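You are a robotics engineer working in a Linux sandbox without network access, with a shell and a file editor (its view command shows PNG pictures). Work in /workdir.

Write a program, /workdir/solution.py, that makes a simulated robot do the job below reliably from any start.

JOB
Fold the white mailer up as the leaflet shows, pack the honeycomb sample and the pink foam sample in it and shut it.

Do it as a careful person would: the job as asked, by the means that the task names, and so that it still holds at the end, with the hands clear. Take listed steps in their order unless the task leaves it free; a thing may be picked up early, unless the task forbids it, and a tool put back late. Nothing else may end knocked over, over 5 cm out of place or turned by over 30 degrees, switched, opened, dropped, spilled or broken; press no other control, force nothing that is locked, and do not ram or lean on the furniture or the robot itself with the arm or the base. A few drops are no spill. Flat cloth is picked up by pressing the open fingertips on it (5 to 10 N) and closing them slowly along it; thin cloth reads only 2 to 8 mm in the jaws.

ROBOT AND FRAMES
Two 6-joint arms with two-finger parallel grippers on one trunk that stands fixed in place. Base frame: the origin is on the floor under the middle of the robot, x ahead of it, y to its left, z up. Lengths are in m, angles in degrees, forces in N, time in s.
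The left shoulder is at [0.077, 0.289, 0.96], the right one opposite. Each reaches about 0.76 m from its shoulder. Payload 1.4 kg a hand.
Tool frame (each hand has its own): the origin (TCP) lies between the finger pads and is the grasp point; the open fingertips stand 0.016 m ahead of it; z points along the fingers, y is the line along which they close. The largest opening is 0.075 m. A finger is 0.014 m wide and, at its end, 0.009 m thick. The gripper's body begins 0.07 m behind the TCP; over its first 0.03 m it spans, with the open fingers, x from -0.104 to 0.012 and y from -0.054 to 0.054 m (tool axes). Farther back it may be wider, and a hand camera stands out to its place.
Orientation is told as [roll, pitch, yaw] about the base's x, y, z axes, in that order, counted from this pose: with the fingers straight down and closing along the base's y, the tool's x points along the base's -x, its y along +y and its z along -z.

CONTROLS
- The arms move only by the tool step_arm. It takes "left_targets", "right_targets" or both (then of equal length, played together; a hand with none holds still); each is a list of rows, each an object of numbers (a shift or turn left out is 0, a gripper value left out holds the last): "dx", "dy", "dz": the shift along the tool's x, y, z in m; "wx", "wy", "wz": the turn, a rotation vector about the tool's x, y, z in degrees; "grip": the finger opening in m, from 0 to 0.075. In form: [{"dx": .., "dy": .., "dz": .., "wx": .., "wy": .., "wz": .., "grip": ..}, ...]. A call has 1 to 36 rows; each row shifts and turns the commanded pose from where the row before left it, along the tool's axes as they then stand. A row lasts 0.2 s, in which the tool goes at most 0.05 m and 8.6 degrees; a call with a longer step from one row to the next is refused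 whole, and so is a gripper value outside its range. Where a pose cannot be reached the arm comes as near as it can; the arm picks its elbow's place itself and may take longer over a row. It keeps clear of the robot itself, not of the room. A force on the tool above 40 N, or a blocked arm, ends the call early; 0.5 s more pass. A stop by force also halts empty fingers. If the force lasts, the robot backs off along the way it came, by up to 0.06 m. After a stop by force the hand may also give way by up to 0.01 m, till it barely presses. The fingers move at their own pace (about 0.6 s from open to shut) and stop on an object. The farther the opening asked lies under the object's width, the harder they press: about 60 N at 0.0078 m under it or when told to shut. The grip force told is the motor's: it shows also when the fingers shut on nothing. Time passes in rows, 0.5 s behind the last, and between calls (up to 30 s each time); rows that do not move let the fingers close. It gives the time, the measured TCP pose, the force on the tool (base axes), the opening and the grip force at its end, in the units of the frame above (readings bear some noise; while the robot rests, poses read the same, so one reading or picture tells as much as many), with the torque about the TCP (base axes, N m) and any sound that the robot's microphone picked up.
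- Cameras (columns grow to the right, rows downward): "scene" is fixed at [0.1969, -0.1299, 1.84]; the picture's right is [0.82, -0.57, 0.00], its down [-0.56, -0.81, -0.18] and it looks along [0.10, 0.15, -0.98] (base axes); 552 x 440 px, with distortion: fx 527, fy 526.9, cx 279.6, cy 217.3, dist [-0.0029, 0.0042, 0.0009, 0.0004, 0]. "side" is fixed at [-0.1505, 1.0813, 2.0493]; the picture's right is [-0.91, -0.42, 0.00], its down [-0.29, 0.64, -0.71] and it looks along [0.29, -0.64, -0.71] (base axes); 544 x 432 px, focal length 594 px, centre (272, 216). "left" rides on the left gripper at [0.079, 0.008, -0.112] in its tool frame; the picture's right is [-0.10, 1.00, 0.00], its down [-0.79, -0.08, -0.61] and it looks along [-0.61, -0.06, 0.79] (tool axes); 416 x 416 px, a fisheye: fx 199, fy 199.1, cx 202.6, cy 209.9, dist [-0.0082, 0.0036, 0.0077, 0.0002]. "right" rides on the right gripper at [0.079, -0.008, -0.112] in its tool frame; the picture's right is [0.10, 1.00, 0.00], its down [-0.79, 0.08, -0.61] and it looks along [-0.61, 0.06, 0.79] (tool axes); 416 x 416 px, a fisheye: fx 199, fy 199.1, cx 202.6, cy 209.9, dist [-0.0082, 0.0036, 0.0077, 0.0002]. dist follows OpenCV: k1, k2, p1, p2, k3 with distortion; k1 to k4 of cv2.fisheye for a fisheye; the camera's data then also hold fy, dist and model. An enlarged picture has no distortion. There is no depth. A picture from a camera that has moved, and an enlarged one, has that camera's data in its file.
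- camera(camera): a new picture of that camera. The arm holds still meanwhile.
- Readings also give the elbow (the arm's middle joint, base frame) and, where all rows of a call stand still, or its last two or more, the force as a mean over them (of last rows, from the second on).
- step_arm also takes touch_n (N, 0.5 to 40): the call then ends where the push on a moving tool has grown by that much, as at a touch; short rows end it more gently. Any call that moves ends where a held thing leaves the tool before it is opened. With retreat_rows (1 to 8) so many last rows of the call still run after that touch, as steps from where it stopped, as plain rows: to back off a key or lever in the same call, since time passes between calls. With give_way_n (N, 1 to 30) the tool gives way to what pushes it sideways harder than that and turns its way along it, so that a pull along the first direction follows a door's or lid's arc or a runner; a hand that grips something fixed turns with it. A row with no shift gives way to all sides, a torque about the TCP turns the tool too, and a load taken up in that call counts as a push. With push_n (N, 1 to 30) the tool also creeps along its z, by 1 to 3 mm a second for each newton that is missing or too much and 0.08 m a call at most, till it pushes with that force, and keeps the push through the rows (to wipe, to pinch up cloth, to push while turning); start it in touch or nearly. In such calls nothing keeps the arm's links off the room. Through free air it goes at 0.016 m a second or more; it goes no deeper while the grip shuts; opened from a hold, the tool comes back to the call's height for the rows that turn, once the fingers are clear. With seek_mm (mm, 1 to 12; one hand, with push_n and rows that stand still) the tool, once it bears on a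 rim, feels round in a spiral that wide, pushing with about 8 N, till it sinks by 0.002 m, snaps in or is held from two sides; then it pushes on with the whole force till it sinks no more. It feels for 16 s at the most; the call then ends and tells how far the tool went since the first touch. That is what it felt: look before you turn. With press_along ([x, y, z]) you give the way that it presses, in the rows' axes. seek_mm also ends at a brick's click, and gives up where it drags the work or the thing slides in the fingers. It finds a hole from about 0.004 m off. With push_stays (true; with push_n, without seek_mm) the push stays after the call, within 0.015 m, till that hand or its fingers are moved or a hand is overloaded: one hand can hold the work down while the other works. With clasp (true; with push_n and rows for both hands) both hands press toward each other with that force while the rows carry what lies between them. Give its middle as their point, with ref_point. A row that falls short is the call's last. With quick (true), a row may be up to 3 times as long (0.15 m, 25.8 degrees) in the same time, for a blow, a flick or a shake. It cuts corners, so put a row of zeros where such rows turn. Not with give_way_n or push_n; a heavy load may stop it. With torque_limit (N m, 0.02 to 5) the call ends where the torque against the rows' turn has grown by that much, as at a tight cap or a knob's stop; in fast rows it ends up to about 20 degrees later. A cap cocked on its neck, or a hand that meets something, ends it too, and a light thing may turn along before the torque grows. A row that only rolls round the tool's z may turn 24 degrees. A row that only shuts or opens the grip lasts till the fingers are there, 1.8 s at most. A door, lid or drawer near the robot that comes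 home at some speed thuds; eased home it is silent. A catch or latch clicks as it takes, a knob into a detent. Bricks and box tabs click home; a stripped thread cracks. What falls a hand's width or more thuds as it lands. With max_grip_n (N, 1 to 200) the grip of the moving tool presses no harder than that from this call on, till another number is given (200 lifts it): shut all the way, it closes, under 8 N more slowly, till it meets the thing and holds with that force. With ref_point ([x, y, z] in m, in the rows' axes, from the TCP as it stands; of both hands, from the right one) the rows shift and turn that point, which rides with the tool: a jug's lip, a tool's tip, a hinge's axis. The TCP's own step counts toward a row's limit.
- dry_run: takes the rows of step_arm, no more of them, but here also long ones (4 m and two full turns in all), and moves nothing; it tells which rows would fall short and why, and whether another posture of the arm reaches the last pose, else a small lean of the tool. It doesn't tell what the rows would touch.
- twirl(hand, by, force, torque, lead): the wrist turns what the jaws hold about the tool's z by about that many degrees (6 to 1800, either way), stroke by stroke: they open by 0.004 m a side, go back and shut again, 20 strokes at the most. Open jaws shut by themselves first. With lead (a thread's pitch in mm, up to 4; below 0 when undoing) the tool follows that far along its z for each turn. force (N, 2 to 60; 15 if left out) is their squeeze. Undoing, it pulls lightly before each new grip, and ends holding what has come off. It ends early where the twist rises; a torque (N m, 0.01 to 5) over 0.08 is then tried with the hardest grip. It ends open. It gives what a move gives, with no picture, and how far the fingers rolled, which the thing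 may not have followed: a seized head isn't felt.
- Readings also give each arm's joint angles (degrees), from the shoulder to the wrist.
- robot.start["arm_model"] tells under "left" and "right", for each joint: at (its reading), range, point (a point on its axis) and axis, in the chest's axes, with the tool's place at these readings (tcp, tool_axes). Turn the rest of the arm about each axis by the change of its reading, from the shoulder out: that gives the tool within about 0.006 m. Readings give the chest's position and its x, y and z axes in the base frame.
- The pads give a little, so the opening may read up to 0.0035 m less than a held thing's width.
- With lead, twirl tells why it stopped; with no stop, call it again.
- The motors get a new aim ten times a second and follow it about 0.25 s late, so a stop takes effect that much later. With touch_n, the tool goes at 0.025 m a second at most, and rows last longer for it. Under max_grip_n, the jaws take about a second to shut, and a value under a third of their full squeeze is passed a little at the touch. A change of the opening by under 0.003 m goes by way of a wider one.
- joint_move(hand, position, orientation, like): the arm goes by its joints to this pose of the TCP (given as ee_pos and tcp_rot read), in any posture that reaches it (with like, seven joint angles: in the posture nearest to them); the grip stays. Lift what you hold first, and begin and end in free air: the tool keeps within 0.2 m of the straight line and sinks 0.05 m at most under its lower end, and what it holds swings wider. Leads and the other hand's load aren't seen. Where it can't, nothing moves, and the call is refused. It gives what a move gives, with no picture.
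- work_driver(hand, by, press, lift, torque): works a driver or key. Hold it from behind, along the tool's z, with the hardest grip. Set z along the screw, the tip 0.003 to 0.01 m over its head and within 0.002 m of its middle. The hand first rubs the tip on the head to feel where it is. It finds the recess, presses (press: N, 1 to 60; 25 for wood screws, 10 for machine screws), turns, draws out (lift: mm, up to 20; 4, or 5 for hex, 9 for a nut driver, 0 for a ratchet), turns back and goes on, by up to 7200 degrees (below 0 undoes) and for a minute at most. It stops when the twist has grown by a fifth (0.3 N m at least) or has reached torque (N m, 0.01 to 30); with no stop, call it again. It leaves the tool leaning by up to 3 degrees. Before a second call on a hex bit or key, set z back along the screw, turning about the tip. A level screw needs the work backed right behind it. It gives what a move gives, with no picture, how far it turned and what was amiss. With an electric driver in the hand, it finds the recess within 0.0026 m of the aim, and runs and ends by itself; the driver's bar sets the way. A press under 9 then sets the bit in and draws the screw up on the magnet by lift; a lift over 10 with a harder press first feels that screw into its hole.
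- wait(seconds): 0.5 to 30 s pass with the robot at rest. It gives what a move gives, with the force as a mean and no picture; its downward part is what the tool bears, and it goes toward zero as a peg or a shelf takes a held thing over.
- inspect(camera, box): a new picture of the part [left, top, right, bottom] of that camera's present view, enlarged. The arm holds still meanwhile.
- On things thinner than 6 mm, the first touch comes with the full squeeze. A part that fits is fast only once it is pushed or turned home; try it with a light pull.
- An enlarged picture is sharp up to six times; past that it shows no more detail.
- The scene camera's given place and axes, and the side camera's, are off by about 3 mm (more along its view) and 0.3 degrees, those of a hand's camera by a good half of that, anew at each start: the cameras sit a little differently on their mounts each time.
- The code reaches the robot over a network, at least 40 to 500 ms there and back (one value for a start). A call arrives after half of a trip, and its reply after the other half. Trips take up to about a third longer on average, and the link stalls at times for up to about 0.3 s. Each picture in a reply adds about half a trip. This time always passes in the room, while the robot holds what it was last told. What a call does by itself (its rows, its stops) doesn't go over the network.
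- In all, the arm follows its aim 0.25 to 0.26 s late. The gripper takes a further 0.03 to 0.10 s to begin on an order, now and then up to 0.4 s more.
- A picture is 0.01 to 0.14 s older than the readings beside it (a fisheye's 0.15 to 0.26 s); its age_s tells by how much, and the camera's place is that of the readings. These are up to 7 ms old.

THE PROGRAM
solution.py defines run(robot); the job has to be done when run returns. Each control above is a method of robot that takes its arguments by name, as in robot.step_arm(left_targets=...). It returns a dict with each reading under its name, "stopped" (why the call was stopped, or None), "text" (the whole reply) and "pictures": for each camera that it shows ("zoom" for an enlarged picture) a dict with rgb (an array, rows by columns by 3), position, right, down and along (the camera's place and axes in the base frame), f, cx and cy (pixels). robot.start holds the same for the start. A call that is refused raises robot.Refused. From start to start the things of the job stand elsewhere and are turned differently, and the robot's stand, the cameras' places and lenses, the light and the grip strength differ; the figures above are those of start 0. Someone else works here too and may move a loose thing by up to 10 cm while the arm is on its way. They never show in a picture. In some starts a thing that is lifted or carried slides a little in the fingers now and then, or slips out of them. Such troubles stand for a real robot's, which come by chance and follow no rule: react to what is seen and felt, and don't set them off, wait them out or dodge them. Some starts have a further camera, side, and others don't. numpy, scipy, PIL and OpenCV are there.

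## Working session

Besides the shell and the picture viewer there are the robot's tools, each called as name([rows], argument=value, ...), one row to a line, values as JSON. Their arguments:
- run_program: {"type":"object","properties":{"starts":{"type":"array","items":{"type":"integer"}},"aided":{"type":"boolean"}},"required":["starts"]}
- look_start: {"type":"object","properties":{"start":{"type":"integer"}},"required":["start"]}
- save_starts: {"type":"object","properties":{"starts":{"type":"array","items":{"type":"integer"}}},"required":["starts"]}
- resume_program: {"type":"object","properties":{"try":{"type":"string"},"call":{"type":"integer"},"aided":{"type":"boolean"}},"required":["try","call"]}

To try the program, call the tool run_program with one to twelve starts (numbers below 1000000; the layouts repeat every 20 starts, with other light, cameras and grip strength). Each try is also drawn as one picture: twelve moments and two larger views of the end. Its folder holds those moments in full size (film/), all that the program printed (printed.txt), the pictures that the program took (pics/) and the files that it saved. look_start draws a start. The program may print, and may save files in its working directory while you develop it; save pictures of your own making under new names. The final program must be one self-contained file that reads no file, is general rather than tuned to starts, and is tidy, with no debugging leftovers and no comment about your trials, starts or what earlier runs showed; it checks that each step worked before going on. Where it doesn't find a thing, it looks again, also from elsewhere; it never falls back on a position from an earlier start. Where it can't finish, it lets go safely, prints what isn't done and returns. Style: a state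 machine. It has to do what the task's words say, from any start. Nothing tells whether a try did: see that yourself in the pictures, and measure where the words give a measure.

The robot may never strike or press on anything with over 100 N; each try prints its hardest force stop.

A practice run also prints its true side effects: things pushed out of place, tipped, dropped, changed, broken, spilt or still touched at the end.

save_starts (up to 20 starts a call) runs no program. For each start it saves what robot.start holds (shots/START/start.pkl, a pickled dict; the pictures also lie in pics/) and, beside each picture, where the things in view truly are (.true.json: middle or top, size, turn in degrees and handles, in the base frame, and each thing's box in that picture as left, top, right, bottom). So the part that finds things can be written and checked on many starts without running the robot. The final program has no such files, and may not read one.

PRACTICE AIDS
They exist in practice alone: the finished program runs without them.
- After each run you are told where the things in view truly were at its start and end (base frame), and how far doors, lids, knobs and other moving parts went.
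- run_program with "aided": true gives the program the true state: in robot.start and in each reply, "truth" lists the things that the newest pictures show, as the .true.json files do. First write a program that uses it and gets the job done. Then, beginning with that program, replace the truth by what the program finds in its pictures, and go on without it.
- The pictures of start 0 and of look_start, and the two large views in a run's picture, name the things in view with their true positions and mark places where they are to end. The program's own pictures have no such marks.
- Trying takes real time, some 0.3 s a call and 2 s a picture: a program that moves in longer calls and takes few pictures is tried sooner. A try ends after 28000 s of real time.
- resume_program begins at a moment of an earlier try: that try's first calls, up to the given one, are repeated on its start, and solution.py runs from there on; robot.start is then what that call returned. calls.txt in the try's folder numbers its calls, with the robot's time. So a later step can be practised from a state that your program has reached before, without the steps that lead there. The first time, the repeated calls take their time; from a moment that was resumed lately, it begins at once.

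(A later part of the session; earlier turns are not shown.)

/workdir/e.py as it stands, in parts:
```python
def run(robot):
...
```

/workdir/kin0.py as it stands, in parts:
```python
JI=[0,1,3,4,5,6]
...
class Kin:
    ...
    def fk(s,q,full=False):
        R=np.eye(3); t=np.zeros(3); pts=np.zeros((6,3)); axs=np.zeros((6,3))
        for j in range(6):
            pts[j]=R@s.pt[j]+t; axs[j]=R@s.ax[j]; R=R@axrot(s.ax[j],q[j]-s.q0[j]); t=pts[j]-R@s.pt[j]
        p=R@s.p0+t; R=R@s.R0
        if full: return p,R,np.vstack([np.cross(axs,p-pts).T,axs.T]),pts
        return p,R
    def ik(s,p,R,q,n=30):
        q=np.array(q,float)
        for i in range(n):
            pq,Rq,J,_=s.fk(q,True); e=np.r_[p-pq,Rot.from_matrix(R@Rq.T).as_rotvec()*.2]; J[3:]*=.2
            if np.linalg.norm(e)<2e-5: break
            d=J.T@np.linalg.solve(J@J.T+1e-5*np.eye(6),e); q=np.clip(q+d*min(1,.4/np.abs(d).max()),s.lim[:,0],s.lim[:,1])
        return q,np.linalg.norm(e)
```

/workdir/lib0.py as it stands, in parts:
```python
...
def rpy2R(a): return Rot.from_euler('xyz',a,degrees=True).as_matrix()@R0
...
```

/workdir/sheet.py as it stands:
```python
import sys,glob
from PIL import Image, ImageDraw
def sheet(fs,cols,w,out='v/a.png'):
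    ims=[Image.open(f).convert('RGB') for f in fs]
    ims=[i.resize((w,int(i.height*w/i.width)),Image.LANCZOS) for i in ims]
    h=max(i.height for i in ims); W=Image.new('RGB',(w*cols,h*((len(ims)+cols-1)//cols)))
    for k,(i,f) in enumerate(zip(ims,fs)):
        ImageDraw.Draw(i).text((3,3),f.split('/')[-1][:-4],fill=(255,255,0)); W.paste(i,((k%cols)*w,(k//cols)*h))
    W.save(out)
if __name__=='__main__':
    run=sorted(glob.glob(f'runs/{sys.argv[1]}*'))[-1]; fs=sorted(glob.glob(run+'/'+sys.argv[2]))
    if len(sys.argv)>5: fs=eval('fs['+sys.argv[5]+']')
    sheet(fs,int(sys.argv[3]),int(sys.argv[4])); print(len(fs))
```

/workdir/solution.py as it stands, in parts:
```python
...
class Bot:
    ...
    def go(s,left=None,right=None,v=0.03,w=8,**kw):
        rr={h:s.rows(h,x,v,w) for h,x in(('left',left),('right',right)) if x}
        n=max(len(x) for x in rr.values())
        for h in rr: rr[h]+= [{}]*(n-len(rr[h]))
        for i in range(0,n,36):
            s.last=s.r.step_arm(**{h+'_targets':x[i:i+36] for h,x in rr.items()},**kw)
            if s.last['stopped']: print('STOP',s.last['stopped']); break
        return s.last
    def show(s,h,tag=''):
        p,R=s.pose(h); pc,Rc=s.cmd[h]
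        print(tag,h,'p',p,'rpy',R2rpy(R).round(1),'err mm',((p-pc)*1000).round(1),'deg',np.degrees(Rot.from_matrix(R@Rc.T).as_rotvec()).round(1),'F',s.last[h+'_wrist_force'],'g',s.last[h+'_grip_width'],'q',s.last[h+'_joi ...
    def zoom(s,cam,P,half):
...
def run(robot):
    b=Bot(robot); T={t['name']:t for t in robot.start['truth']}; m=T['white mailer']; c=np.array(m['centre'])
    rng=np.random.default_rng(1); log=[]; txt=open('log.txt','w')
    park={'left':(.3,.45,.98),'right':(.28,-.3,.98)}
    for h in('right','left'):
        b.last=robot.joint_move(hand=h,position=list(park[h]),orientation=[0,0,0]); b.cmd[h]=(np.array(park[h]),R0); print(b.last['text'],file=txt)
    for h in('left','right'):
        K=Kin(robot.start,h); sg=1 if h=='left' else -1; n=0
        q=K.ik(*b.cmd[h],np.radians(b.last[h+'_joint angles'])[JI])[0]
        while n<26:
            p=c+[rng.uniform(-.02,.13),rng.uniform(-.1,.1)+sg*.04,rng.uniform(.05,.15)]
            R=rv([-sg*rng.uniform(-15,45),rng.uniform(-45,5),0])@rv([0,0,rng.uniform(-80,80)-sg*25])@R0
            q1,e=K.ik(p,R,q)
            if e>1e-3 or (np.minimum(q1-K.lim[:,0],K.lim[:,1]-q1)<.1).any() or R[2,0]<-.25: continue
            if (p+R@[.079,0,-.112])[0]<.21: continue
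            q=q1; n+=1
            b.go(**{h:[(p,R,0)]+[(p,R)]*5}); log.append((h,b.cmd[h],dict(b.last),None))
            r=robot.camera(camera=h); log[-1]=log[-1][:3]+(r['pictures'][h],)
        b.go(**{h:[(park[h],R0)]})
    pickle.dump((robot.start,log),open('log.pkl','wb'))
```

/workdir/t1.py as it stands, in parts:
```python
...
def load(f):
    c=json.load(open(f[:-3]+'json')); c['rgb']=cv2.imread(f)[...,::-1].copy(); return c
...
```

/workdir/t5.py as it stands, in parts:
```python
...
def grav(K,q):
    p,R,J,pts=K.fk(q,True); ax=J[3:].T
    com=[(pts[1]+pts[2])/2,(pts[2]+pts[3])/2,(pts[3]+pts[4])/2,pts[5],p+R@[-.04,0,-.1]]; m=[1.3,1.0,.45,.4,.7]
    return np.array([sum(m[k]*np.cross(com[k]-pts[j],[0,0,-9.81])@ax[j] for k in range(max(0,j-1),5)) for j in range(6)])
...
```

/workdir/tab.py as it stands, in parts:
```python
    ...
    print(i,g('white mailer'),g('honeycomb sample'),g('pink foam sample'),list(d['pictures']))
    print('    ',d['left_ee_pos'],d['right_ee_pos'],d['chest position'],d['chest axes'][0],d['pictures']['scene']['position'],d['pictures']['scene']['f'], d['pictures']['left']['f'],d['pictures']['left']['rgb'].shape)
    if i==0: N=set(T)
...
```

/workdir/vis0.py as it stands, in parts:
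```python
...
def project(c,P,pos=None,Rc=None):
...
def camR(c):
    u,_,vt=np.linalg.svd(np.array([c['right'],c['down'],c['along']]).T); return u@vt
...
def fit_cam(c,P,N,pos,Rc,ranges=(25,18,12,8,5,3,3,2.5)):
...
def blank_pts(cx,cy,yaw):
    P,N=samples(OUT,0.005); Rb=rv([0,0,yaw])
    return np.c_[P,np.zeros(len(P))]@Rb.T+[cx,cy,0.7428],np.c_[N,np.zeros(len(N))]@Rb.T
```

```bash
cd /workdir; cat > t6.py <<'E'
exec(open('lib0.py').read())
data=pickle.load(open('cal.pkl','rb'))
for key in [('005_start19','right'),('005_start4','right')]:
    print(key)
    for d in sorted(data[key][1],key=lambda d:d['q'][1]):
        print(np.degrees(d['q']).round(0),np.degrees(d['q']-d['qc']).round(1),np.degrees(d['qt']-d['q']).round(1),((d['pt']-d['p'])*1000).round(0),d['n'])
E
python3 t6.py | tr -s ' '
```

```text
('005_start19', 'right')
[ 51. 7. 138. 14. 107. 1.] [-11.4 -21.9 32.9 -17.4 -10.1 6. ] [-1.9 0.9 -0.8 3.1 -0.1 -0.4] [ -0. -14. -3.] 98
[ 36. 11. 146. -28. 78. 70.] [ 0.6 0.5 -0.6 2. 1. -0.5] [-1.4 0.9 -1.5 4.6 -0.4 0.3] [ 2. -8. -10.] 206
[ 4. 16. 156. -33. 48. 87.] [-24.8 -1. 27.1 -26. -17.5 2.5] [-0.7 1.1 -2.3 5. 0.1 1.2] [ 4. -4. -6.] 188
[ 35. 27. 113. 28. 68. 72.] [-12.6 -15.5 41.5 -30.6 -24.7 29.1] [-1.2 1.7 -3. 5.4 0.5 0.2] [ 3. -9. -2.] 186
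[ 18. 27. 123. 9. 56. 46.] [-16.4 -17.4 52.1 -38.5 -17.7 17.7] [-0.8 1.5 -2.8 5.4 0.2 0.7] [ 0. -5. -2.] 217
[ 39. 27. 109. 19. 90. 60.] [ 0.4 1.3 -0.5 0.9 0.8 -0.6] [-1. 1.5 -2.5 4.8 0.3 0.3] [ 1. -10. -4.] 170
[ 53. 29. 98. 37. 98. -38.] [-0.5 -0.8 0.3 -0. -1.1 0.5] [-1.4 0.9 -1.3 4. 0.4 0.4] [ 1. -16. -2.] 147
[ 32. 29. 102. 41. 90. -2.] [-17.1 -29.5 56.2 -33. -12.8 -1.1] [-1.1 1.7 -2.5 4.4 0.3 0.6] [ -2. -10. 1.] 154
[ 37. 31. 130. -24. 56. 116.] [-13.4 -15.1 35.1 -31.8 -10.7 8. ] [-1.9 0.7 -2.4 6.8 -0.3 -1.2] [ 8. -11. -10.] 165
[ 33. 32. 107. 11. 60. 52.] [ 0.1 1.2 -0.6 -0.6 0.9 0.8] [-1.1 1.4 -2.7 5.5 0.3 0.4] [ 3. -9. -5.] 177
[ 25. 34. 125. -16. 50. 63.] [-16.2 -12.2 36.2 -30.5 -11.9 7.6] [-1.1 1.1 -2.7 6.1 -0. 0.4] [ 3. -7. -5.] 182
[ 63. 37. 91. 43. 121. 5.] [ -9.2 -42. 70.3 -36.8 -9.5 7.2] [-1.4 1.1 -1.6 3.7 0.3 0.2] [ 4. -13. 0.] 150
[ 30. 38. 108. 9. 52. 80.] [ 0.4 -1.1 -0.6 1.2 0.8 -0.6] [-1.1 1.4 -3.4 6.5 0.4 0.1] [ 5. -7. -3.] 174
[ 26. 39. 102. 13. 58. 79.] [-16.3 -26. 54.2 -33.9 -13. 2.8] [-0.8 1.5 -3.4 6. 0.4 0.5] [ 3. -7. -3.] 172
[ 32. 40. 111. 1. 56. 117.] [-11.1 -22.1 56.4 -45.2 -14.9 22.7] [-1.3 1.3 -3.1 6.8 0.3 -0.6] [ 4. -10. -8.] 164
[40. 40. 73. 47. 96. 65.] [ 0.2 1.8 -1.9 1.8 -0.5 0.5] [-0.5 2.5 -4.5 5.9 0.6 1. ] [-0. -8. -3.] 157
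[ 65. 44. 100. 29. 130. -15.] [-0.3 1.5 -0.6 0.7 -1. 0.8] [-1.6 0.9 -0.8 2.8 0.3 -0.3] [ 6. -15. -1.] 143
[ 57. 45. 85. 35. 86. -47.] [-0.4 1.8 -1.1 1.4 0.2 0.6] [-1.5 1.1 -1.7 4.9 0.6 0.1] [ 3. -19. -3.] 154
[47. 46. 84. 30. 82. 82.] [ 0.1 1.8 -0.7 0.8 0.5 -0.6] [-1.1 1.8 -3.3 5.6 0.6 0.2] [ 4. -12. -5.] 172
[50. 46. 67. 58. 96. 18.] [ 0.2 1.6 -0.8 0.8 0.5 -0.7] [-0.9 2.3 -3.9 5.5 0.6 0.5] [ 1. -12. 0.] 183
[46. 47. 91. 10. 72. 73.] [ 0.2 1.7 -0.5 0.8 -0.7 -0.6] [-1.2 1.4 -2.7 5.6 0.2 0.2] [ 4. -11. -8.] 130
[47. 50. 61. 42. 90. 96.] [-0.4 -0.8 -0.1 1.7 -0.7 -0.6] [-1.2 2.2 -4.2 5.8 0.3 0.3] [ 6. -13. -6.] 152
[ 47. 51. 73. 46. 98. -32.] [-0.5 1.7 -0.4 0.9 -0.8 0.6] [-1.3 1.8 -3.1 5.2 0.2 0.5] [ 1. -15. -1.] 154
[49. 68. 35. 66. 80. 67.] [-0.1 -0.4 -0.5 0.3 0.7 -0.6] [ -1.2 5.9 -11.7 9.9 0.9 0.4] [ 5. -14. -2.] 178
[ 58. 77. 21. 79. 106. 16.] [-12. -2.6 -9.5 11.9 -28.3 30.7] [-1.1 5.3 -7.7 8.4 0.2 0.7] [ -4. -24. -10.] 151
[ 55. 78. 22. 73. 122. -16.] [-0.1 -0.3 -0.9 0.7 -0.7 0.7] [-1.1 3.6 -3.5 6.5 0.3 0.4] [ -5. -25. -13.] 138
('005_start4', 'right')
[ -4. 8. 142. -7. 65. 91.] [-20.9 -28.9 45.9 -17.4 6.7 17.1] [ 0.1 1.5 -2.1 2.4 0.4 -3.8] [ 1. -0. -5.] 144
[ -2. 17. 148. -33. 74. 77.] [-19.6 -23.9 44.6 -18.2 9.2 14. ] [ 0.2 0.6 -2. 3.2 0.3 -3.9] [ 1. -0. -6.] 115
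[ 24. 18. 108. 44. 97. -10.] [-14.8 -20.5 30.4 -1.6 -1.3 23.4] [-0.4 1.7 -1.4 1.1 0.1 -4.3] [ 4. -5. -3.] 147
[ 34. 21. 112. 37. 111. 5.] [-11.7 -16.9 21.1 8.6 -0.4 28. ] [-0.5 1.3 -1.1 0.9 0.5 -4.6] [ 4. -7. -1.] 181
[ -1. 22. 142. -11. 58. 70.] [-19.8 -26.6 51.4 -30.8 4.2 21.3] [-0.3 0.8 -2.2 3.1 0.5 -3.9] [ 2. -3. -3.] 192
[ 10. 26. 123. 9. 70. 104.] [-18.1 -26.5 48.4 -23.7 2.7 19.7] [-0.6 1.6 -2.8 3.3 0.4 -4.6] [ 1. -4. -5.] 155
[ 27. 26. 110. 31. 113. -33.] [-14.2 -17.6 27.2 5.4 1.2 25.7] [-0.4 1.7 -1.5 1.2 0. -4.4] [ 4. -4. -3.] 137
[ 6. 26. 106. 41. 65. 4.] [-20.4 -34.8 63.5 -29.9 -2.3 18.3] [ 0.3 1.6 -2.2 1.9 0.4 -3.8] [ 2. -2. -2.] 241
[ 10. 28. 107. 23. 66. 62.] [-19.8 -32.4 60.5 -29.6 2. 19.2] [ 0.2 1.6 -2.6 2.7 0.7 -4. ] [ 1. -2. -4.] 203
[ 17. 28. 99. 46. 102. 107.] [-18.4 -27.7 46.4 -9.8 -2.1 18.8] [-0.6 1.8 -2.7 2.4 0.4 -4.6] [ 0. -5. -2.] 80
[ 20. 28. 105. 42. 86. -4.] [-16.6 -24. 41.8 -13. -3.5 21.1] [-0.2 1.7 -2. 1.7 0.4 -4.1] [ 3. -5. -3.] 152
[ 28. 29. 103. 47. 109. 28.] [-14. -18.5 27.7 3.6 -4.7 25.6] [-0.4 1.5 -1.9 1.6 0.7 -4.3] [ 4. -6. 1.] 161
[ 15. 31. 122. -13. 81. 87.] [-17.5 -21.9 43.7 -19. 8. 17.5] [-0.4 1.2 -2.4 3.3 0.4 -4.4] [ 1. -5. -7.] 134
[ 18. 34. 101. 24. 92. -44.] [-18.5 -28.4 49.7 -17.1 1.1 19.6] [-0.2 1.3 -1.8 2.1 -0.1 -4.1] [ 3. -3. -2.] 134
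[ 10. 36. 107. 6. 61. 62.] [-19.9 -35.6 69. -39. 3.8 18.6] [ 0.2 1.3 -2.7 3.3 0.7 -4.2] [ 1. -1. -4.] 194
[17. 37. 97. 31. 79. 64.] [-18.4 -33.5 64.2 -28.8 -0.2 17.9] [ 0.1 1.8 -3. 3. 0.9 -4.3] [ 1. -3. -3.] 175
[ 20. 39. 112. -0. 64. 116.] [ -2.1 -14.4 44.5 -36.7 9.6 77. ] [-0.5 1.5 -3.5 4.6 0.1 -6.2] [ 2. -3. -5.] 198
[ 20. 39. 112. -1. 64. 117.] [-16.7 -24.7 51.6 -32.1 3.6 22.1] [-0.6 1.5 -2.8 4. 0.4 -4.9] [ 1. -5. -7.] 196
[ 20. 39. 112. -1. 64. 117.] [ 0.5 -22.1 46.7 -39.8 16.1 50. ] [-0.5 1.4 -2.9 4.1 0.5 -5. ] [ 1. -4. -7.] 195
[ 28. 42. 108. -6. 76. 117.] [ 8.3 14.9 -12.1 11. 11.2 56.5] [-0.5 1.4 -2.7 4.1 0.4 -5. ] [ 0. -4. -9.] 168
[ 28. 43. 107. -4. 76. 116.] [ 2.3 -2.1 30.2 -36.2 -6.9 66.9] [-0.5 1.5 -2.8 4.9 0.4 -6.1] [ -3. -6. -12.] 165
[ 37. 47. 75. 40. 116. -14.] [-16.5 -18.8 29.3 2.8 0.9 24.3] [-0.4 1.5 -1.8 1.6 0.4 -4.6] [ 4. -6. -2.] 166
[34. 65. 44. 51. 78. 70.] [-0.1 -1.8 1.7 -1.1 0.7 -0.7] [-0.4 4.6 -8.9 6.5 1.1 -4.6] [ 3. -8. -6.] 178
[36. 77. 18. 71. 86. 50.] [-12.6 28.8 -73.4 52.6 -41.1 86.9] [-0.4 2.3 -1.4 2.6 0.5 -3.1] [ -6. -13. -16.] 197
[25. 79. 23. 66. 57. 18.] [-13. 34.6 -50. 21.3 -37.4 71.2] [ -0.2 7.4 -11.6 8.4 1. -3.3] [ -8. -11. -18.] 203
[25. 80. 23. 67. 57. 18.] [-17.6 21.8 -34.4 18.1 -24.8 79.2] [-0.3 6.2 -9.6 8.9 1. -4.2] [-12. -15. -15.] 204
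```

```bash
cd /workdir; cat > t7.py <<'E'
exec(open('t5.py').read().split('def feats')[0])
from scipy.optimize import least_squares
def model(K,d,x,use):
    q=d['q']; dq=x[:6].copy()
    if 'grav' in use: dq+=x[18:24]*d['g']
    if 'back' in use: dq+=x[24:30]*np.sign(q-d['qc'])
    if 'lin' in use: dq+=x[30:36]*(q-np.radians([20,25,110,30,90,0]))
    p,R=K.fk(q+dq); p=p+R@x[6:9]; R=R@Rot.from_rotvec(x[9:12]).as_matrix()
    B=Rot.from_rotvec(x[15:18]).as_matrix(); c=np.array(d['m']); p=B@(p-c)+c+x[12:15]; R=B@R
    return np.r_[(d['pt']-p)/.0005,Rot.from_matrix(d['Rt']@R.T).as_rotvec()/.003]
for name,use,pm,pb in [('tight','',(.002,.004),(.001,.001)),('mount','',(.02,.04),(.001,.001)),('base','',(.002,.004),(.02,.04)),('both','',(.02,.04),(.02,.04)),('both','grav',(.02,.04),(.02,.04)),('both','lin',(.02,.04),(.02,.04))]:
  print(name,use)
  for key,(Kd,D) in data.items():
    K=Kin.__new__(Kin); K.__dict__=Kd
    D=[d for d in D if d['n']>120]
    if key==('005_start4','left'): D=D[:16]
    for d in D: d['g']=grav(K,d['q'])
    pr=np.array([.05]*6+[pm[0]]*3+[pm[1]]*3+[pb[0]]*3+[pb[1],pb[1],.01]+[.01]*6+[.003]*6+[.05]*6)
    f=lambda x:np.r_[np.concatenate([model(K,d,x,use) for d in D]),x/pr]
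    x=least_squares(f,np.zeros(36),loss='soft_l1',f_scale=2).x; r=np.array([model(K,d,x,use) for d in D])
    print('  ',key,(r[:,:3].std(0)*.5).round(2),np.degrees(r[:,3:].std(0)*.003).round(2),'off',np.degrees(x[:6]).round(1),'mnt',(x[6:9]*1e3).round(1),np.degrees(x[9:12]).round(1),'base',(x[12:15]*1e3).round(1),np.degrees(x[15:18]).round(1),np.degrees(x[18:24]).round(1) if use=='grav' else x[30:].round(3) if use=='lin' else '')
E
python3 t7.py | tr -s ' '; python3 - <<'E'
import pickle
s,log=pickle.load(open('/workdir/runs/005_start19/log.pkl','rb'))
for h,c,r,_ in log:
    t=[l for l in r['text'].split('\n') if not l.startswith(('left_','right_','chest','time','left joints','right joints'))]
    if t: print(h,t,r['stopped'])
E
```

```text
tight 
 ('005_start19', 'left') [0.57 0.65 0.5 ] [0.15 0.16 0.17] off [-0.5 -0.4 0.6 0.8 -0.5 -1.4] mnt [-1.7 1.4 -0.3] [-0. -0.2 -0. ] base [ 5. -0.9 -1.3] [ 0.1 -0.1 -0.8] 
 ('005_start19', 'right') [1.95 2.57 3.08] [0.58 0.48 0.19] off [-1.5 0.9 -0.7 3.9 0.2 1. ] mnt [ 1.2 1.2 -2.1] [ 0. -0.1 -0. ] base [1.9 3.6 0.4] [-0.1 -0.3 1. ] 
 ('005_start4', 'left') [1.34 1.08 0.57] [0.16 0.33 0.39] off [-0.5 -0.1 0.2 0. -1.3 -1.3] mnt [ 0.3 0.1 -4.7] [-0.2 -0.1 0. ] base [-0.2 0.3 -1. ] [ 0. -0. -0.4] 
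 ('005_start4', 'right') [2.85 2.17 3.22] [0.55 0.89 0.47] off [-0.6 2.1 -1.6 1.6 -0.3 -3.8] mnt [ 0.4 0.8 -0.2] [ 0.2 -0.4 -0. ] base [-0.3 -0.6 2.4] [-0.5 -0.4 0.6] 
mount 
 ('005_start19', 'left') [0.57 0.65 0.5 ] [0.15 0.16 0.17] off [-0.5 -0.4 0.6 0.8 -0.5 -0.9] mnt [-1.7 1.8 -0.3] [-0. -0.2 0.5] base [ 5. -0.9 -1.3] [ 0.1 -0.1 -0.8] 
 ('005_start19', 'right') [1.94 2.57 3.08] [0.58 0.48 0.19] off [-1.5 0.9 -0.7 3.9 0.2 0.6] mnt [ 1.3 1.5 -2.3] [ 0. -0.1 0.4] base [1.9 3.7 0.4] [-0.1 -0.3 1. ] 
 ('005_start4', 'left') [1.34 1.07 0.56] [0.16 0.33 0.39] off [-0.5 -0. 0.1 0. -1.3 -0.8] mnt [ 0.3 0.5 -5.1] [-0.2 -0.1 0.5] base [-0.2 0.3 -1.2] [ 0. -0. -0.4] 
 ('005_start4', 'right') [2.85 2.16 3.22] [0.55 0.9 0.47] off [-0.6 2.1 -1.6 1.6 -0.3 -2.4] mnt [ 0.4 -0.3 -0.2] [ 0.2 -0.5 -1.5] base [-0.3 -0.6 2.5] [-0.5 -0.4 0.6] 
base 
 ('005_start19', 'left') [0.53 0.62 0.5 ] [0.13 0.16 0.17] off [ 0.3 -0.2 0.6 0.9 -0.5 -1.4] mnt [-1.6 1.5 -0.9] [ 0. -0.2 -0. ] base [ 8.8 2.5 -0.9] [ 0.1 -0.4 -0. ] 
 ('005_start19', 'right') [1.98 2.52 3.06] [0.56 0.5 0.18] off [-0.6 1.3 -0.7 4.1 -0. 1.1] mnt [ 1. 1.1 -2.5] [-0. -0.1 -0. ] base [11.5 0.2 2.8] [ 0. -0.9 0. ] 
 ('005_start4', 'left') [1.33 1.12 0.49] [0.15 0.33 0.39] off [-0.2 0.2 0.1 0.1 -1.5 -1.2] mnt [ 0.3 0.1 -5.1] [-0.2 -0.1 0. ] base [ 2.2 3.2 -0.1] [ 0.1 -0.3 -0. ] 
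 ('005_start4', 'right') [2.69 1.83 3.23] [0.49 0.87 0.46] off [ 0.1 3.5 -1.9 1.7 -0.6 -3.5] mnt [0.3 0.8 0.1] [ 0.1 -0.5 -0. ] base [ 7.8 -5.5 10.5] [-0.6 -1.6 0.1] 
both 
 ('005_start19', 'left') [0.53 0.62 0.5 ] [0.13 0.16 0.17] off [ 0.3 -0.1 0.6 0.9 -0.5 -0.8] mnt [-1.6 1.8 -0.9] [ 0. -0.2 0.5] base [ 8.9 2.5 -0.9] [ 0.1 -0.4 -0. ] 
 ('005_start19', 'right') [1.97 2.52 3.06] [0.56 0.5 0.18] off [-0.5 1.3 -0.7 4. -0. 0.7] mnt [ 1.1 1.4 -2.7] [-0. -0.1 0.4] base [11.7 0.3 2.9] [ 0.1 -0.9 0. ] 
 ('005_start4', 'left') [1.33 1.12 0.49] [0.15 0.33 0.39] off [-0.2 0.3 0.1 0.1 -1.5 -0.8] mnt [ 0.4 0.5 -5.6] [-0.2 -0.1 0.5] base [2.5 3. 0.1] [ 0.1 -0.4 -0. ] 
 ('005_start4', 'right') [2.68 1.83 3.23] [0.49 0.87 0.46] off [ 0.1 3.5 -1.9 1.7 -0.6 -2.2] mnt [ 0.3 -0.3 0.2] [ 0.1 -0.5 -1.4] base [ 7.7 -5.5 10.6] [-0.6 -1.6 0.1] 
both grav
 ('005_start19', 'left') [0.43 0.6 0.35] [0.1 0.12 0.16] off [ 0.3 0. 0.5 0.7 -0.6 -0.8] mnt [-1.6 1.9 0.7] [ 0. -0.1 0.5] base [9.9 2. 2.7] [-0.1 -0.9 -0. ] [0. 0. 0. 0.6 1.1 0.1]
 ('005_start19', 'right') [1.89 2.35 2.66] [0.53 0.45 0.18] off [-0.5 -0.2 0.3 4.3 0. 0.7] mnt [ 1.3 1.6 -1.6] [-0. 0. 0.4] base [12.1 0.2 1.6] [ 0.2 -1. 0. ] [-0. 0.1 -0.2 0.5 0.8 0.1]
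 ('005_start4', 'left') [1.26 1.05 0.45] [0.15 0.33 0.39] off [-0.2 -0.5 0.3 0.2 -1.4 -0.8] mnt [ 0.5 0.4 -5.2] [-0.2 -0. 0.5] base [4.7 2. 0.2] [-0.1 -0.7 -0. ] [ 0. 0.1 0. 0.3 0.7 -0. ]
 ('005_start4', 'right') [2.84 1.75 3.16] [0.3 0.75 0.48] off [ 0.3 1.1 -0.6 1.8 -0.3 -2.1] mnt [ 0.3 -0.3 0.4] [ 0.2 -0.3 -1.3] base [11.4 -3.9 11.1] [-0.1 -1.8 0.1] [-0. 0.2 -0.1 0.1 1.5 0.1]
both lin
 ('005_start19', 'left') [0.49 0.62 0.37] [0.09 0.13 0.16] off [ 0.3 0.4 0.2 1.1 -0.6 -0.8] mnt [-1.6 1.9 -0.3] [ 0. -0.1 0.5] base [8.9 2.7 1.2] [ 0. -0.8 -0. ] [-0.005 -0.001 -0.002 -0.007 -0.009 0. ]
 ('005_start19', 'right') [1.82 2.28 2.14] [0.49 0.42 0.16] off [-0.3 0.7 -0.7 4.5 0.2 0.8] mnt [ 1.3 1.7 -3.1] [ 0. -0.1 0.5] base [12.4 0.9 1.5] [ 0.3 -0.8 0.1] [-0.005 0.025 0.006 -0.001 -0.006 -0.003]
 ('005_start4', 'left') [1.26 1.03 0.46] [0.15 0.34 0.4 ] off [-0.2 0.5 0.4 0.1 -1.5 -0.8] mnt [ 0.6 0.5 -5.8] [-0.2 -0. 0.5] base [5.9 1.4 3.3] [-0.2 -1. -0. ] [-0. -0.002 -0.006 -0.006 -0.011 -0. ]
 ('005_start4', 'right') [2.73 1.6 2.76] [0.31 0.52 0.45] off [ 0.6 1.3 -0.5 1.9 0.1 -1.9] mnt [-0. -0.1 -2.4] [ 0.1 -0.4 -1.2] base [11.7 -3.6 3.5] [ 0. -1. 0.1] [-0.01 0.017 -0.009 0.003 -0.007 -0.003]
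right ["right hand out of reach, approached as far as the arm can: row 14 (row 14: the arm can't take that pose from this posture; short by 0.007 m and 8.0 degrees)"] None
right ['right hand out of reach, approached as far as the arm can: row 7 (row 7: joint 6 at its end (1 is at the shoulder); short by 0.017 m and 7.0 degrees)'] None
right ['right hand out of reach, approached as far as the arm can: row 7 (row 7: joint 6 at its end (1 is at the shoulder); short by 0.021 m and 7.0 degrees)'] None
```

```bash
cd /workdir; cat > t8.py <<'E'
exec(open('t7.py').read().split('for name,use')[0])
key=('005_start19','right'); Kd,D=data[key]; K=Kin.__new__(Kin); K.__dict__=Kd
start,log=pickle.load(open(f'runs/{key[0]}/log.pkl','rb')); log=[l for l in log if l[0]=='right']
c=start['pictures']['right']; p,R=np.array(start['right_ee_pos']),rpy2R(start['right_tcp_rot']); off=R.T@(c['position']-p)
for d in D: d['g']=grav(K,d['q'])
pr=np.array([.05]*6+[.002]*3+[.004]*3+[.002]*3+[.001,.001,.01]+[.01]*6+[.003]*6+[.05]*6)
f=lambda x:np.r_[np.concatenate([model(K,d,x,'') for d in D]),x/pr]
x=least_squares(f,np.zeros(36),loss='soft_l1',f_scale=2).x
qp=D[0]['q']
for d,l in zip(D,log):
    r=model(K,d,x,'')*np.array([.0005]*3+[.003]*3); J=K.fk(d['q'],True)[2]; Wt=np.diag([1/.0005]*3+[1/.003]*3)
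    dq=np.linalg.solve(J.T@Wt@Wt@J+np.eye(6)/.01**2,J.T@Wt@Wt@r)
    print(np.degrees(d['q']).round(0),np.degrees(d['q']-qp).round(0),(r[:3]*1e3).round(0),np.degrees(r[3:]).round(1),np.degrees(dq).round(1),d['g'][3:].round(1),(np.linalg.norm(d['p']+d['R']@off-l[3]['position'])*1e3).round(1)); qp=d['q']
E
python3 t8.py | tr -s ' '
```

```text
[ 55. 78. 22. 73. 122. -16.] [0. 0. 0. 0. 0. 0.] [ -6. -9. -12.] [-2.4 1.8 -0.2] [-0.1 0.8 1.3 1.2 -0.1 0.2] [ 0.2 -0.3 0. ] 1.8
[50. 46. 67. 58. 96. 18.] [ -5. -31. 46. -15. -27. 33.] [0. 2. 0.] [-0.2 -0.1 0.2] [ 0.2 0.3 -0.6 0.2 0.1 0. ] [ 0.3 -0. 0. ] 1.0
[47. 46. 84. 30. 82. 82.] [ -3. -1. 17. -28. -13. 64.] [ 0. -0. -0.] [-0.2 -0.1 0.1] [ 0. 0. -0.1 0.1 0.2 -0.1] [ 0.6 0.1 -0. ] 0.8
[ 65. 44. 100. 29. 130. -15.] [ 18. -2. 16. -1. 48. -97.] [ 1. 0. -1.] [ 0.2 0. -0.2] [-0.2 0.1 -0.1 -0.2 -0.1 -0. ] [ 0.2 -0.4 0. ] 2.2
[ 39. 27. 109. 19. 90. 60.] [-26. -17. 9. -10. -40. 76.] [-0. 1. 0.] [-0. -0.1 0.2] [ 0.1 -0. -0. 0. 0. -0.1] [ 0.7 0. -0. ] 0.9
[49. 68. 35. 66. 80. 67.] [ 9. 41. -74. 47. -10. 7.] [ 2. -1. 1.] [-0.2 -0.3 -0.1] [-0.1 -0.1 -0. 0.1 0.4 -0.1] [ 0.4 0.1 -0. ] 0.7
[40. 40. 73. 47. 96. 65.] [ -9. -28. 39. -19. 16. -2.] [-1. 3. 1.] [-0.1 0. -0. ] [ 0.4 0.1 -0.5 0.3 0.1 0.3] [ 0.6 -0. -0. ] 0.8
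[ 36. 11. 146. -28. 78. 70.] [ -4. -29. 73. -75. -18. 5.] [-2. -1. 0.] [ 0.1 -0. 0.1] [ 0. -0.2 0.4 -0.2 -0.2 -0. ] [ 1.2 0.1 -0. ] 1.1
[ 53. 29. 98. 37. 98. -38.] [ 17. 18. -48. 65. 20. -108.] [0. 0. 1.] [ 0.1 -0.2 -0.3] [ 0. -0.1 0.1 -0.1 0.2 0.3] [ 0.5 -0.1 0. ] 2.3
[47. 50. 61. 42. 90. 96.] [ -5. 21. -37. 5. -8. 134.] [ 1. -1. 2.] [ 0.1 -0.2 -0.1] [-0.2 -0.3 0.1 0. 0. -0.1] [ 0.8 0. -0. ] 1.5
[ 47. 51. 73. 46. 98. -32.] [ -0. 2. 12. 5. 8. -127.] [ 1. 1. -0.] [ 0. 0.2 -0.3] [-0.1 0.3 -0.5 0.2 -0.1 0.2] [ 0.3 -0.1 0. ] 2.0
[ 57. 45. 85. 35. 86. -47.] [ 10. -6. 12. -11. -12. -15.] [ 0. -1. 0.] [-0.4 -0.1 -0.1] [ 0. 0. -0.1 0.3 0.3 0. ] [0.4 0. 0. ] 2.7
[46. 47. 91. 10. 72. 73.] [-11. 2. 6. -26. -14. 120.] [-1. 0. -0.] [-0.1 0. 0.1] [ 0.1 0. -0. 0.1 0. -0.1] [ 0.9 0.2 -0. ] 0.8
[ 33. 32. 107. 11. 60. 52.] [-13. -15. 16. 1. -12. -21.] [ 0. -0. -0.] [-0.1 0. -0.1] [-0. 0. -0. 0. 0.1 0.1] [ 0.8 0.3 -0. ] 0.4
[ 30. 38. 108. 9. 52. 80.] [-3. 6. 1. -1. -8. 28.] [0. 1. 1.] [-0.1 -0.1 0.1] [ 0.1 -0.1 -0.2 0.2 0.1 -0. ] [ 0.7 0.4 -0. ] 1.0
[ 58. 77. 21. 79. 106. 16.] [ 28. 39. -87. 69. 54. -64.] [ -6. -8. -10.] [-1.7 1.5 -0.3] [ 0. 0.7 1. 0.9 -0.3 0.4] [ 0.1 -0.2 0. ] 1.4
[ 35. 27. 113. 28. 68. 72.] [-23. -50. 91. -51. -38. 57.] [ 0. -0. -0.] [-0.1 -0.2 0.1] [-0. 0. -0. -0.1 0.1 -0.1] [ 0.4 0.2 -0. ] 1.2
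[ 32. 40. 111. 1. 56. 117.] [ -3. 13. -1. -27. -12. 44.] [-2. -1. -0.] [-0.4 -0.1 0.4] [ 0.1 -0.2 0.2 0.4 0.2 -0.5] [ 0.8 0.3 -0. ] 1.3
[ 18. 27. 123. 9. 56. 46.] [-14. -13. 12. 8. -0. -71.] [ 0. 1. -0.] [0.1 0. 0. ] [ 0.1 0.1 -0.1 -0.1 -0. 0.1] [ 0.6 0.3 -0. ] 0.5
[ 37. 31. 130. -24. 56. 116.] [ 19. 5. 7. -33. -0. 70.] [-0. -3. -0.] [-0.3 -0.4 0.4] [-0.3 -0.2 0.3 0.2 -0.1 -0.8] [ 1.1 0.3 -0. ] 0.8
[ 4. 16. 156. -33. 48. 87.] [-33. -15. 26. -9. -8. -29.] [-0. 1. -1.] [ 0.3 0.1 -0.2] [ 0.1 0.3 0.1 -0.5 -0. 0.3] [ 1. 0.3 -0. ] 1.4
[ 63. 37. 91. 43. 121. 5.] [ 59. 21. -65. 76. 73. -82.] [1. 1. 1.] [ 0.3 -0. -0.2] [-0.1 0. -0.3 0. -0.1 0.1] [ 0.3 -0.3 0. ] 2.0
[ 32. 29. 102. 41. 90. -2.] [-30. -9. 11. -2. -30. -7.] [ 2. 0. -1.] [ 0.2 -0.2 -0.2] [-0.1 0.2 -0.1 -0.3 -0. 0.1] [ 0.3 -0. 0. ] 1.0
[ 51. 7. 138. 14. 107. 1.] [ 19. -22. 36. -27. 16. 3.] [ 0. -1. -1.] [ 0.3 -0. 0. ] [-0.2 -0.1 0.3 -0.4 -0.2 -0.1] [ 0.6 -0.2 0. ] 1.2
[ 26. 39. 102. 13. 58. 79.] [-26. 32. -36. -1. -48. 78.] [-0. 1. 1.] [-0. -0.1 0.1] [ 0.2 -0.1 -0.1 0.1 0.1 0.1] [ 0.7 0.3 -0. ] 1.3
[ 25. 34. 125. -16. 50. 63.] [ -0. -5. 23. -29. -8. -16.] [-0. 1. 0.] [0. 0.2 0. ] [ 0.1 0. -0.1 0.1 -0. 0.2] [ 0.9 0.3 -0. ] 0.9
```

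```bash
cd /workdir
cat > t9.py <<'E'
exec(open('t5.py').read().split('def feats')[0])
import matplotlib
E
cat > t9.py <<'E'
exec(open('t5.py').read().split('def feats')[0])
for run in('005_start19','005_start4'):
    start,log=pickle.load(open(f'runs/{run}/log.pkl','rb')); K=Kin(start,'left'); E=[];T=[];G=[]
    for h,cmd,rep,c in log[:16 if run[-1]=='4' else 26]:
        q=np.radians(rep[h+'_joint angles'])[JI]; qc,_=K.ik(*cmd,q); q,_=K.ik(np.array(rep[h+'_ee_pos']),rpy2R(rep[h+'_tcp_rot']),q)
        J=K.fk(q,True)[2]; T.append(J.T@np.r_[rep[h+'_mean force'],rep[h+'_moment']]); E.append(q-qc); G.append(grav(K,q))
    E=np.array(E);T=np.array(T);G=np.array(G)
    for j in range(6):
        A=np.c_[E[:,j],np.ones(len(E)),G[:,j]]; x=np.linalg.lstsq(A,T[:,j],rcond=None)[0]; print(run,j,x.round(3),(A@x-T[:,j]).std().round(3),np.sort(np.degrees(E[:,j])).round(1))
E
python3 t9.py | tr -s ' '; python3 sheet.py 005_start4 'film/*.png' 4 450
```

```text
005_start19 0 [19.36 -0.057 0. ] 0.224 [-0.5 -0.4 -0.3 -0.3 -0.2 -0.2 -0.2 -0.2 -0.1 -0.1 -0. 0. 0.1 0.3 0.3 0.3 0.4 0.4 0.4 0.4 0.4 0.4 0.5 0.5 0.5 0.5]
005_start19 1 [ 0.47 -0.264 0.035] 0.317 [-1.2 -1.1 -1.1 -1. -1. -1. -0.9 -0.8 -0.8 -0.7 -0.7 -0.6 -0.6 -0.3 0.4 0.8 0.8 0.9 1. 1. 1.3 1.4 1.5 1.5 1.5 1.9]
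005_start19 2 [55.205 -1.039 0.264] 0.435 [-1.2 -1.1 -1. -1. -0.8 -0.8 -0.8 -0.8 -0.6 -0.6 -0.5 -0.5 -0.4 -0.4 -0.2 -0. 0. 0.1 0.2 0.4 0.5 0.6 0.7 0.8 0.9 1.4]
005_start19 3 [-26.992 0.088 0.167] 0.482 [-1.1 -0.7 -0.7 -0.6 -0.6 -0.6 -0.4 -0.3 -0.3 0. 0.1 0.4 0.4 0.7 0.7 0.8 0.8 0.8 0.9 1. 1. 1.1 1.1 1.1 1.3 1.3]
005_start19 4 [-4.827 -0.007 0.54 ] 0.12 [-1. -1. -1. -0.8 -0.7 -0.7 -0.7 -0.7 -0.6 -0.6 -0.6 -0.6 -0.6 -0.5 -0.4 0.5 0.7 0.7 0.7 0.8 0.8 1. 1. 1.1 1.1 1.3]
005_start19 5 [ 1.011 -0.011 -1.756] 0.061 [-0.6 -0.6 -0.6 -0.6 -0.5 -0.5 -0.5 -0.4 -0.4 -0.4 -0.4 -0.3 -0.3 -0.3 -0.3 -0.2 0.4 0.4 0.4 0.5 0.5 0.6 0.6 0.6 0.7 0.8]
12Traceback (most recent call last):
  File "/workdir/t9.py", line 6, in <module>
    J=K.fk(q,True)[2]; T.append(J.T@np.r_[rep[h+'_mean force'],rep[h+'_moment']]); E.append(q-qc); G.append(grav(K,q))
                                          ~~~^^^^^^^^^^^^^^^^^
KeyError: 'left_mean force'
```

```bash
cd /workdir; cat > lib1.py <<'E'
import numpy as np, pickle, cv2
from scipy.spatial.transform import Rotation as Rot
from scipy.optimize import least_squares
np.set_printoptions(precision=4,suppress=True,linewidth=200)
R0=np.diag([-1.,1,-1]); HANDS=('left','right')
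def rpy2R(a): return Rot.from_euler('xyz',a,degrees=True).as_matrix()@R0
def R2rpy(R): return Rot.from_matrix(R@R0).as_euler('xyz',degrees=True)
def rv(v): return cv2.Rodrigues(np.radians(np.array(v,float)))[0]
def rexp(v): return cv2.Rodrigues(np.array(v,float))[0]
def rlog(R): return Rot.from_matrix(R).as_rotvec()
def unit(v): v=np.array(v,float); return v/np.linalg.norm(v)
TXT=open('log.txt','w')
def say(*a): print(*a,file=TXT,flush=True)
E
cat kin0.py vis0.py >> lib1.py
cat >> lib1.py <<'E'
PLAY=np.radians([.33,1.05,.7,.7,.75,.5]); KP=np.array([80,80,80,10,10,10.]); TIP=np.array([0,0,.016])
class Arm:
    def __init__(s,start,h):
        s.h=h; s.K=Kin(start,h); s.off=np.zeros(6); s.mount=np.zeros(6); s.side=np.zeros(6); s.push=np.zeros(3); s.trim=np.zeros(6)
        c=start['pictures'][h]; p,R=np.array(start[h+'_ee_pos']),rpy2R(start[h+'_tcp_rot']); s.cp=R.T@(c['position']-p); s.cR=R.T@camR(c)
        s.read(start); s.cmd=(p,R); s.qd=s.q.copy(); s.ext=s.q.copy()
    def read(s,r):
        h=s.h; s.q=s.K.ik(np.array(r[h+'_ee_pos']),rpy2R(r[h+'_tcp_rot']),np.radians(r[h+'_joint angles'])[JI])[0]; s.F=np.array(r[h+'_wrist_force']); s.g=r[h+'_grip_width']
    def tip(s,q=None):
        p,R=s.K.fk((s.q if q is None else q)+s.off); return p+R@TIP,R
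    def cam(s,q=None,off=None,mount=None):
        m=s.mount if mount is None else mount; p,R=s.K.fk((s.q if q is None else q)+(s.off if off is None else off)); return p+R@(s.cp+m[:3]),R@rexp(m[3:])@s.cR
    def solve(s,p,R,q=None):
        q,e=s.K.ik(p-R@TIP,R,(s.qd if q is None else q)+s.off); return q-s.off,e
    def command(s,q,push):
        for j in range(6):
            d=q[j]-s.ext[j]
            if d*s.side[j]>0: s.ext[j]=q[j]
            elif abs(d)>.001: s.side[j]=np.sign(d); s.ext[j]=q[j]
        s.qd=q; s.push=push
        p,R,J,_=s.K.fk(q,True)
        s.qc=np.clip(q+PLAY*s.side+s.trim+J.T@np.r_[push,np.cross(R@TIP,push)]/KP,s.K.lim[:,0]+.01,s.K.lim[:,1]-.01)
        return s.K.fk(s.qc)
def W(p,R,g=None,f=(0,0,0)): return (np.array(p,float),R,g,np.array(f,float))
class Bot:
    def __init__(s,robot):
        s.r=robot; s.last=robot.start; s.A={h:Arm(robot.start,h) for h in HANDS}; s.obs=[]; s.T={}; s.take(robot.start); s.n=0
        s.fixed={k:c for k,c in robot.start['pictures'].items() if k in('scene','side')}
    def take(s,r):
        s.last=r; s.n=getattr(s,'n',0)+1
        if 'left_ee_pos' in r:
            for a in s.A.values(): a.read(r)
        for t in r.get('truth',[]): s.T[t['name'].replace('white mailer ','')]=t
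        return r
    def sync(s,h,p=None,R=None):
        a=s.A[h]
        if p is None: q=a.q
        else: q=a.solve(np.array(p),R,a.q)[0]
        p,R=a.K.fk(q); s.take(s.r.joint_move(hand=h,position=list(map(float,p)),orientation=list(map(float,R2rpy(R)))))
        a.cmd=(p,R); a.qd=q.copy(); a.ext=q.copy(); a.side[:]=0; a.push=np.zeros(3); a.qc=q.copy()
    def send(s,poses,hold=0,**kw):
        rows={h:[] for h in poses}; n=len(next(iter(poses.values())))
        for i in range(n):
            k=1
            for h in poses:
                (p,R),g=poses[h][i]; p0,R0_=s.A[h].cmd; k=max(k,int(np.ceil(max(np.linalg.norm(p-p0)/.048,np.linalg.norm(rlog(R0_.T@R))/.146))))
            for h in poses:
                (p,R),g=poses[h][i]; p0,Ra=s.A[h].cmd; w=rlog(Ra.T@R)/k
                for j in range(k):
                    d=(Ra@rexp(w*j)).T@(p-p0)/k; row=dict(zip(('dx','dy','dz','wx','wy','wz'),map(float,np.r_[d,np.degrees(w)])))
                    if g is not None: row['grip']=float(g)
                    rows[h].append(row)
                s.A[h].cmd=(p,R)
        for h in rows: rows[h]+=[{}]*hold
        for i in range(0,len(next(iter(rows.values()))),36):
            r=s.take(s.r.step_arm(**{h+'_targets':x[i:i+36] for h,x in rows.items()},**kw))
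            t=[l for l in r['text'].split('\n') if not l.startswith(('left_','right_','chest','time','left joints','right joints'))]
            if t or r['stopped']: say('   !',s.n,t,r['stopped'])
            if r['stopped'] or 'out of reach' in r['text']: raise RuntimeError('stopped')
    def go(s,left=None,right=None,v=.02,w=5,hold=2,**kw):
        ways={h:x for h,x in(('left',left),('right',right)) if x}; poses={h:[] for h in ways}
        for i in range(max(map(len,ways.values()))):
            seg={}; n=1
            for h,x in ways.items():
                a=s.A[h]; p0,Ra=a.tip(a.qd); p,R,g,f=x[min(i,len(x)-1)]; dr=rlog(Ra.T@R); seg[h]=(p0,Ra,a.push,p,dr,g,f)
                n=max(n,int(np.ceil(max(np.linalg.norm(p-p0)/v,np.degrees(np.linalg.norm(dr))/w,np.linalg.norm(f-a.push)/3)-.01)))
            for h,(p0,Ra,f0,p,dr,g,f) in seg.items():
                a=s.A[h]
                for k in range(1,n+1):
                    q,e=a.solve(p0+(p-p0)*k/n,Ra@rexp(dr*k/n))
                    if e>.001 and k==n: say('   ! ik short',h,round(e*1000,1),np.degrees(q).round())
                    poses[h].append((a.command(q,f0+(f-f0)*k/n),g))
        s.send(poses,hold,**kw)
    def settle(s,*hands,n=2,tol=.0015):
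        for it in range(n):
            poses={}
            for h in hands:
                a=s.A[h]; e=a.qd-a.q
                if np.linalg.norm(a.tip()[0]-a.tip(a.qd)[0])<tol: continue
                for j in range(6):
                    if abs(e[j])<.002: continue
                    if np.sign(e[j])==a.side[j]: a.trim[j]+=e[j]
                    else: a.side[j]=np.sign(e[j]); a.trim[j]=0
                poses[h]=[(a.command(a.qd,a.push),None)]
            if not poses: break
            s.send(poses,2)
        for h in hands: s.A[h].trim[:]=0
    def pic(s,h):
        c=s.take(s.r.camera(camera=h))['pictures'][h]; a=s.A[h]; R=camR(c)@a.cR.T
        c['q']=a.K.ik(np.array(c['position'])-R@a.cp,R,a.q)[0]; return c
    def zoom(s,cam,P,half):
        c=s.fixed[cam]; x,y=project(c,np.array(P)); a=half/np.linalg.norm(np.array(P)-c['position'])*c['f']; H,W=c['rgb'].shape[:2]
        return s.take(s.r.inspect(camera=cam,box=[int(max(0,x-a)),int(max(0,y-a*.8)),int(min(W,x+a)),int(min(H,y+a*.8))]))['pictures']['zoom']
    def setbox(s,x,y,yaw): s.box=np.array([x,y,yaw]); s.c=np.array([x,y,.74]); s.Rb=rv([0,0,yaw])
    def truebox(s): m=s.T['white mailer']; s.setbox(m['centre'][0],m['centre'][1],m['yaw'])
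    def P(s,u,v,z): return s.c+s.Rb@[u/1000,v/1000,z/1000]
    def O(s,spin=0,lean=(0,0)):
        """lean: (toward +u, toward +v) of the pointing direction, deg; spin about vertical first"""
        return s.Rb@rv([lean[1],-lean[0],0])@rv([0,0,90+spin])@R0
    def B(s,u,v,z,spin=0,lean=(0,0),g=None,f=(0,0,0)): return W(s.P(u,v,z),s.O(spin,lean),g,s.Rb@np.array(f,float))
    def loc(s,p): return (s.Rb.T@(p-s.c)*1000).round(1)
    def look(s,h):
        c=s.pic(h); P,N=blank_pts(*s.box); pos,Rc,n,rms,sd,X=fit_cam(c,P,N,*s.A[h].cam(c['q']))
        if n>100: s.obs.append((h,c['q'],s.Rb.T@(pos-s.c),s.Rb.T@Rc))
        say('look',h,n,round(rms,2),((pos-s.A[h].cam(c['q'])[0])*1000).round(1))
    def calibrate(s):
        pr=np.array(([.03]*6+[.0015]*3+[.003]*3)*2+[.01,.01,1.]); b0=s.box.copy()
        def f(x):
            Rb=rv([0,0,b0[2]+x[26]]); c=np.r_[b0[:2]+x[24:26],.74]; r=[x/pr]
            for h,q,p,R in s.obs:
                y=x[:12] if h=='left' else x[12:24]; pm,Rm=s.A[h].cam(q,y[:6],y[6:]); r+=[(c+Rb@p-pm)/.0006,rlog(Rb@R@Rm.T)/.003]
            return np.concatenate(r)
        x=least_squares(f,np.zeros(27),loss='soft_l1',f_scale=2).x; s.setbox(*(b0+x[24:]))
        for h,y in zip(HANDS,(x[:12],x[12:24])): s.A[h].off=y[:6]; s.A[h].mount=y[6:]; say('cal',h,np.degrees(y[:6]).round(2),(y[6:9]*1e3).round(1))
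        say('box',s.box,x[24:],'rms',f(x)[27:].std().round(2))
    def show(s,h,tag=''):
        a=s.A[h]; p,R=a.tip(); say(s.n,tag,h[0],'tip',s.loc(p),'err',(s.Rb.T@(p-a.tip(a.qd)[0])*1000).round(1),'F',(s.Rb.T@a.F).round(1),'g',round(a.g*1000,1),'lag',np.degrees(a.q-a.qc).round(1))
    def angles(s,*names):
        T={t['name'].replace('white mailer ',''):t for t in s.last.get('truth',[])}; m=T.get('white mailer')
        say('    box',m and (s.loc(np.array(m['centre'])),m['yaw'],m['tilt']),{''.join(w[0] for w in k.split())+('g' if 'wing' in k else ''):t['now'] for k,t in T.items() if 'now' in t and abs(t['now'])>.5})
    def save(s,name='state.pkl'): pickle.dump({k:v for k,v in s.__dict__.items() if k not in('r','last')}|{'A':{h:a.__dict__|{'K':a.K.__dict__} for h,a in s.A.items()}},open(name,'wb'))
def startup(b):
    b.truebox()
    for h in HANDS: b.sync(h)
    park={'left':W([.3,.42,.95],R0,0),'right':W([.28,-.27,.95],R0,0)}
    b.go(left=[park['left']],right=[park['right']],v=.04,w=8)
    for h,sg in(('left',-1),('right',1)):
        for u,v,z,sp,lean in[(80,60,130,0,(-15,10)),(150,0,70,40,(-35,0)),(40,100,70,-50,(0,10)),(0,20,60,0,(0,30)),(60,90,60,70,(-20,10))]:
            b.go(**{h:[b.B(sg*u,v,z,sg*sp,(sg*lean[0],lean[1]))]},v=.04,w=8,hold=5); b.look(h)
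        b.go(**{h:[park[h]]},v=.04,w=8)
    b.calibrate(); return park
E
cat > e.py <<'E'
def run(robot):
    b=Bot(robot); park=startup(b); B=b.B
    b.go(right=[B(20,0,40,40,(-20,10))],v=.04,w=8); b.show('right'); b.settle('right'); b.show('right')
    for z in(20,10,6,3,0): b.go(right=[B(20,0,z,40,(-20,10))],v=.005); b.show('right','z%d'%z)
    for f in(3,6,9): b.go(right=[B(20,0,2,40,(-20,10),f=(0,0,-f))]); b.show('right','f%d'%f)
    b.pic('right')
    L=lambda u,z,f=0,a=50:B(u,0,z,0,(a,0),0,(0,0,-f))
    b.go(left=[L(-240,40)],v=.04,w=8); b.show('left'); b.settle('left'); b.show('left')
    for z in(20,10,5,2,0): b.go(left=[L(-240,z)],v=.005); b.show('left','z%d'%z)
    b.go(left=[L(-240,0,2)]); b.show('left','f2'); b.zoom('side',b.P(-225,0,10),.06)
    for u in range(-235,-195,5):
        b.go(left=[L(u,0,2)],v=.003); b.show('left','u%d'%u); b.angles()
    b.zoom('side',b.P(-225,0,10),.06); b.pic('left')
    for u,z in[(-195,5),(-190,12),(-180,25),(-165,40)]:
        b.go(left=[L(u,z,0)],v=.003); b.show('left','u%d'%u); b.angles()
    b.zoom('side',b.P(-170,0,10),.1); b.pic('left')
E
cat lib1.py e.py > solution.py
```

```text
(no output)
```

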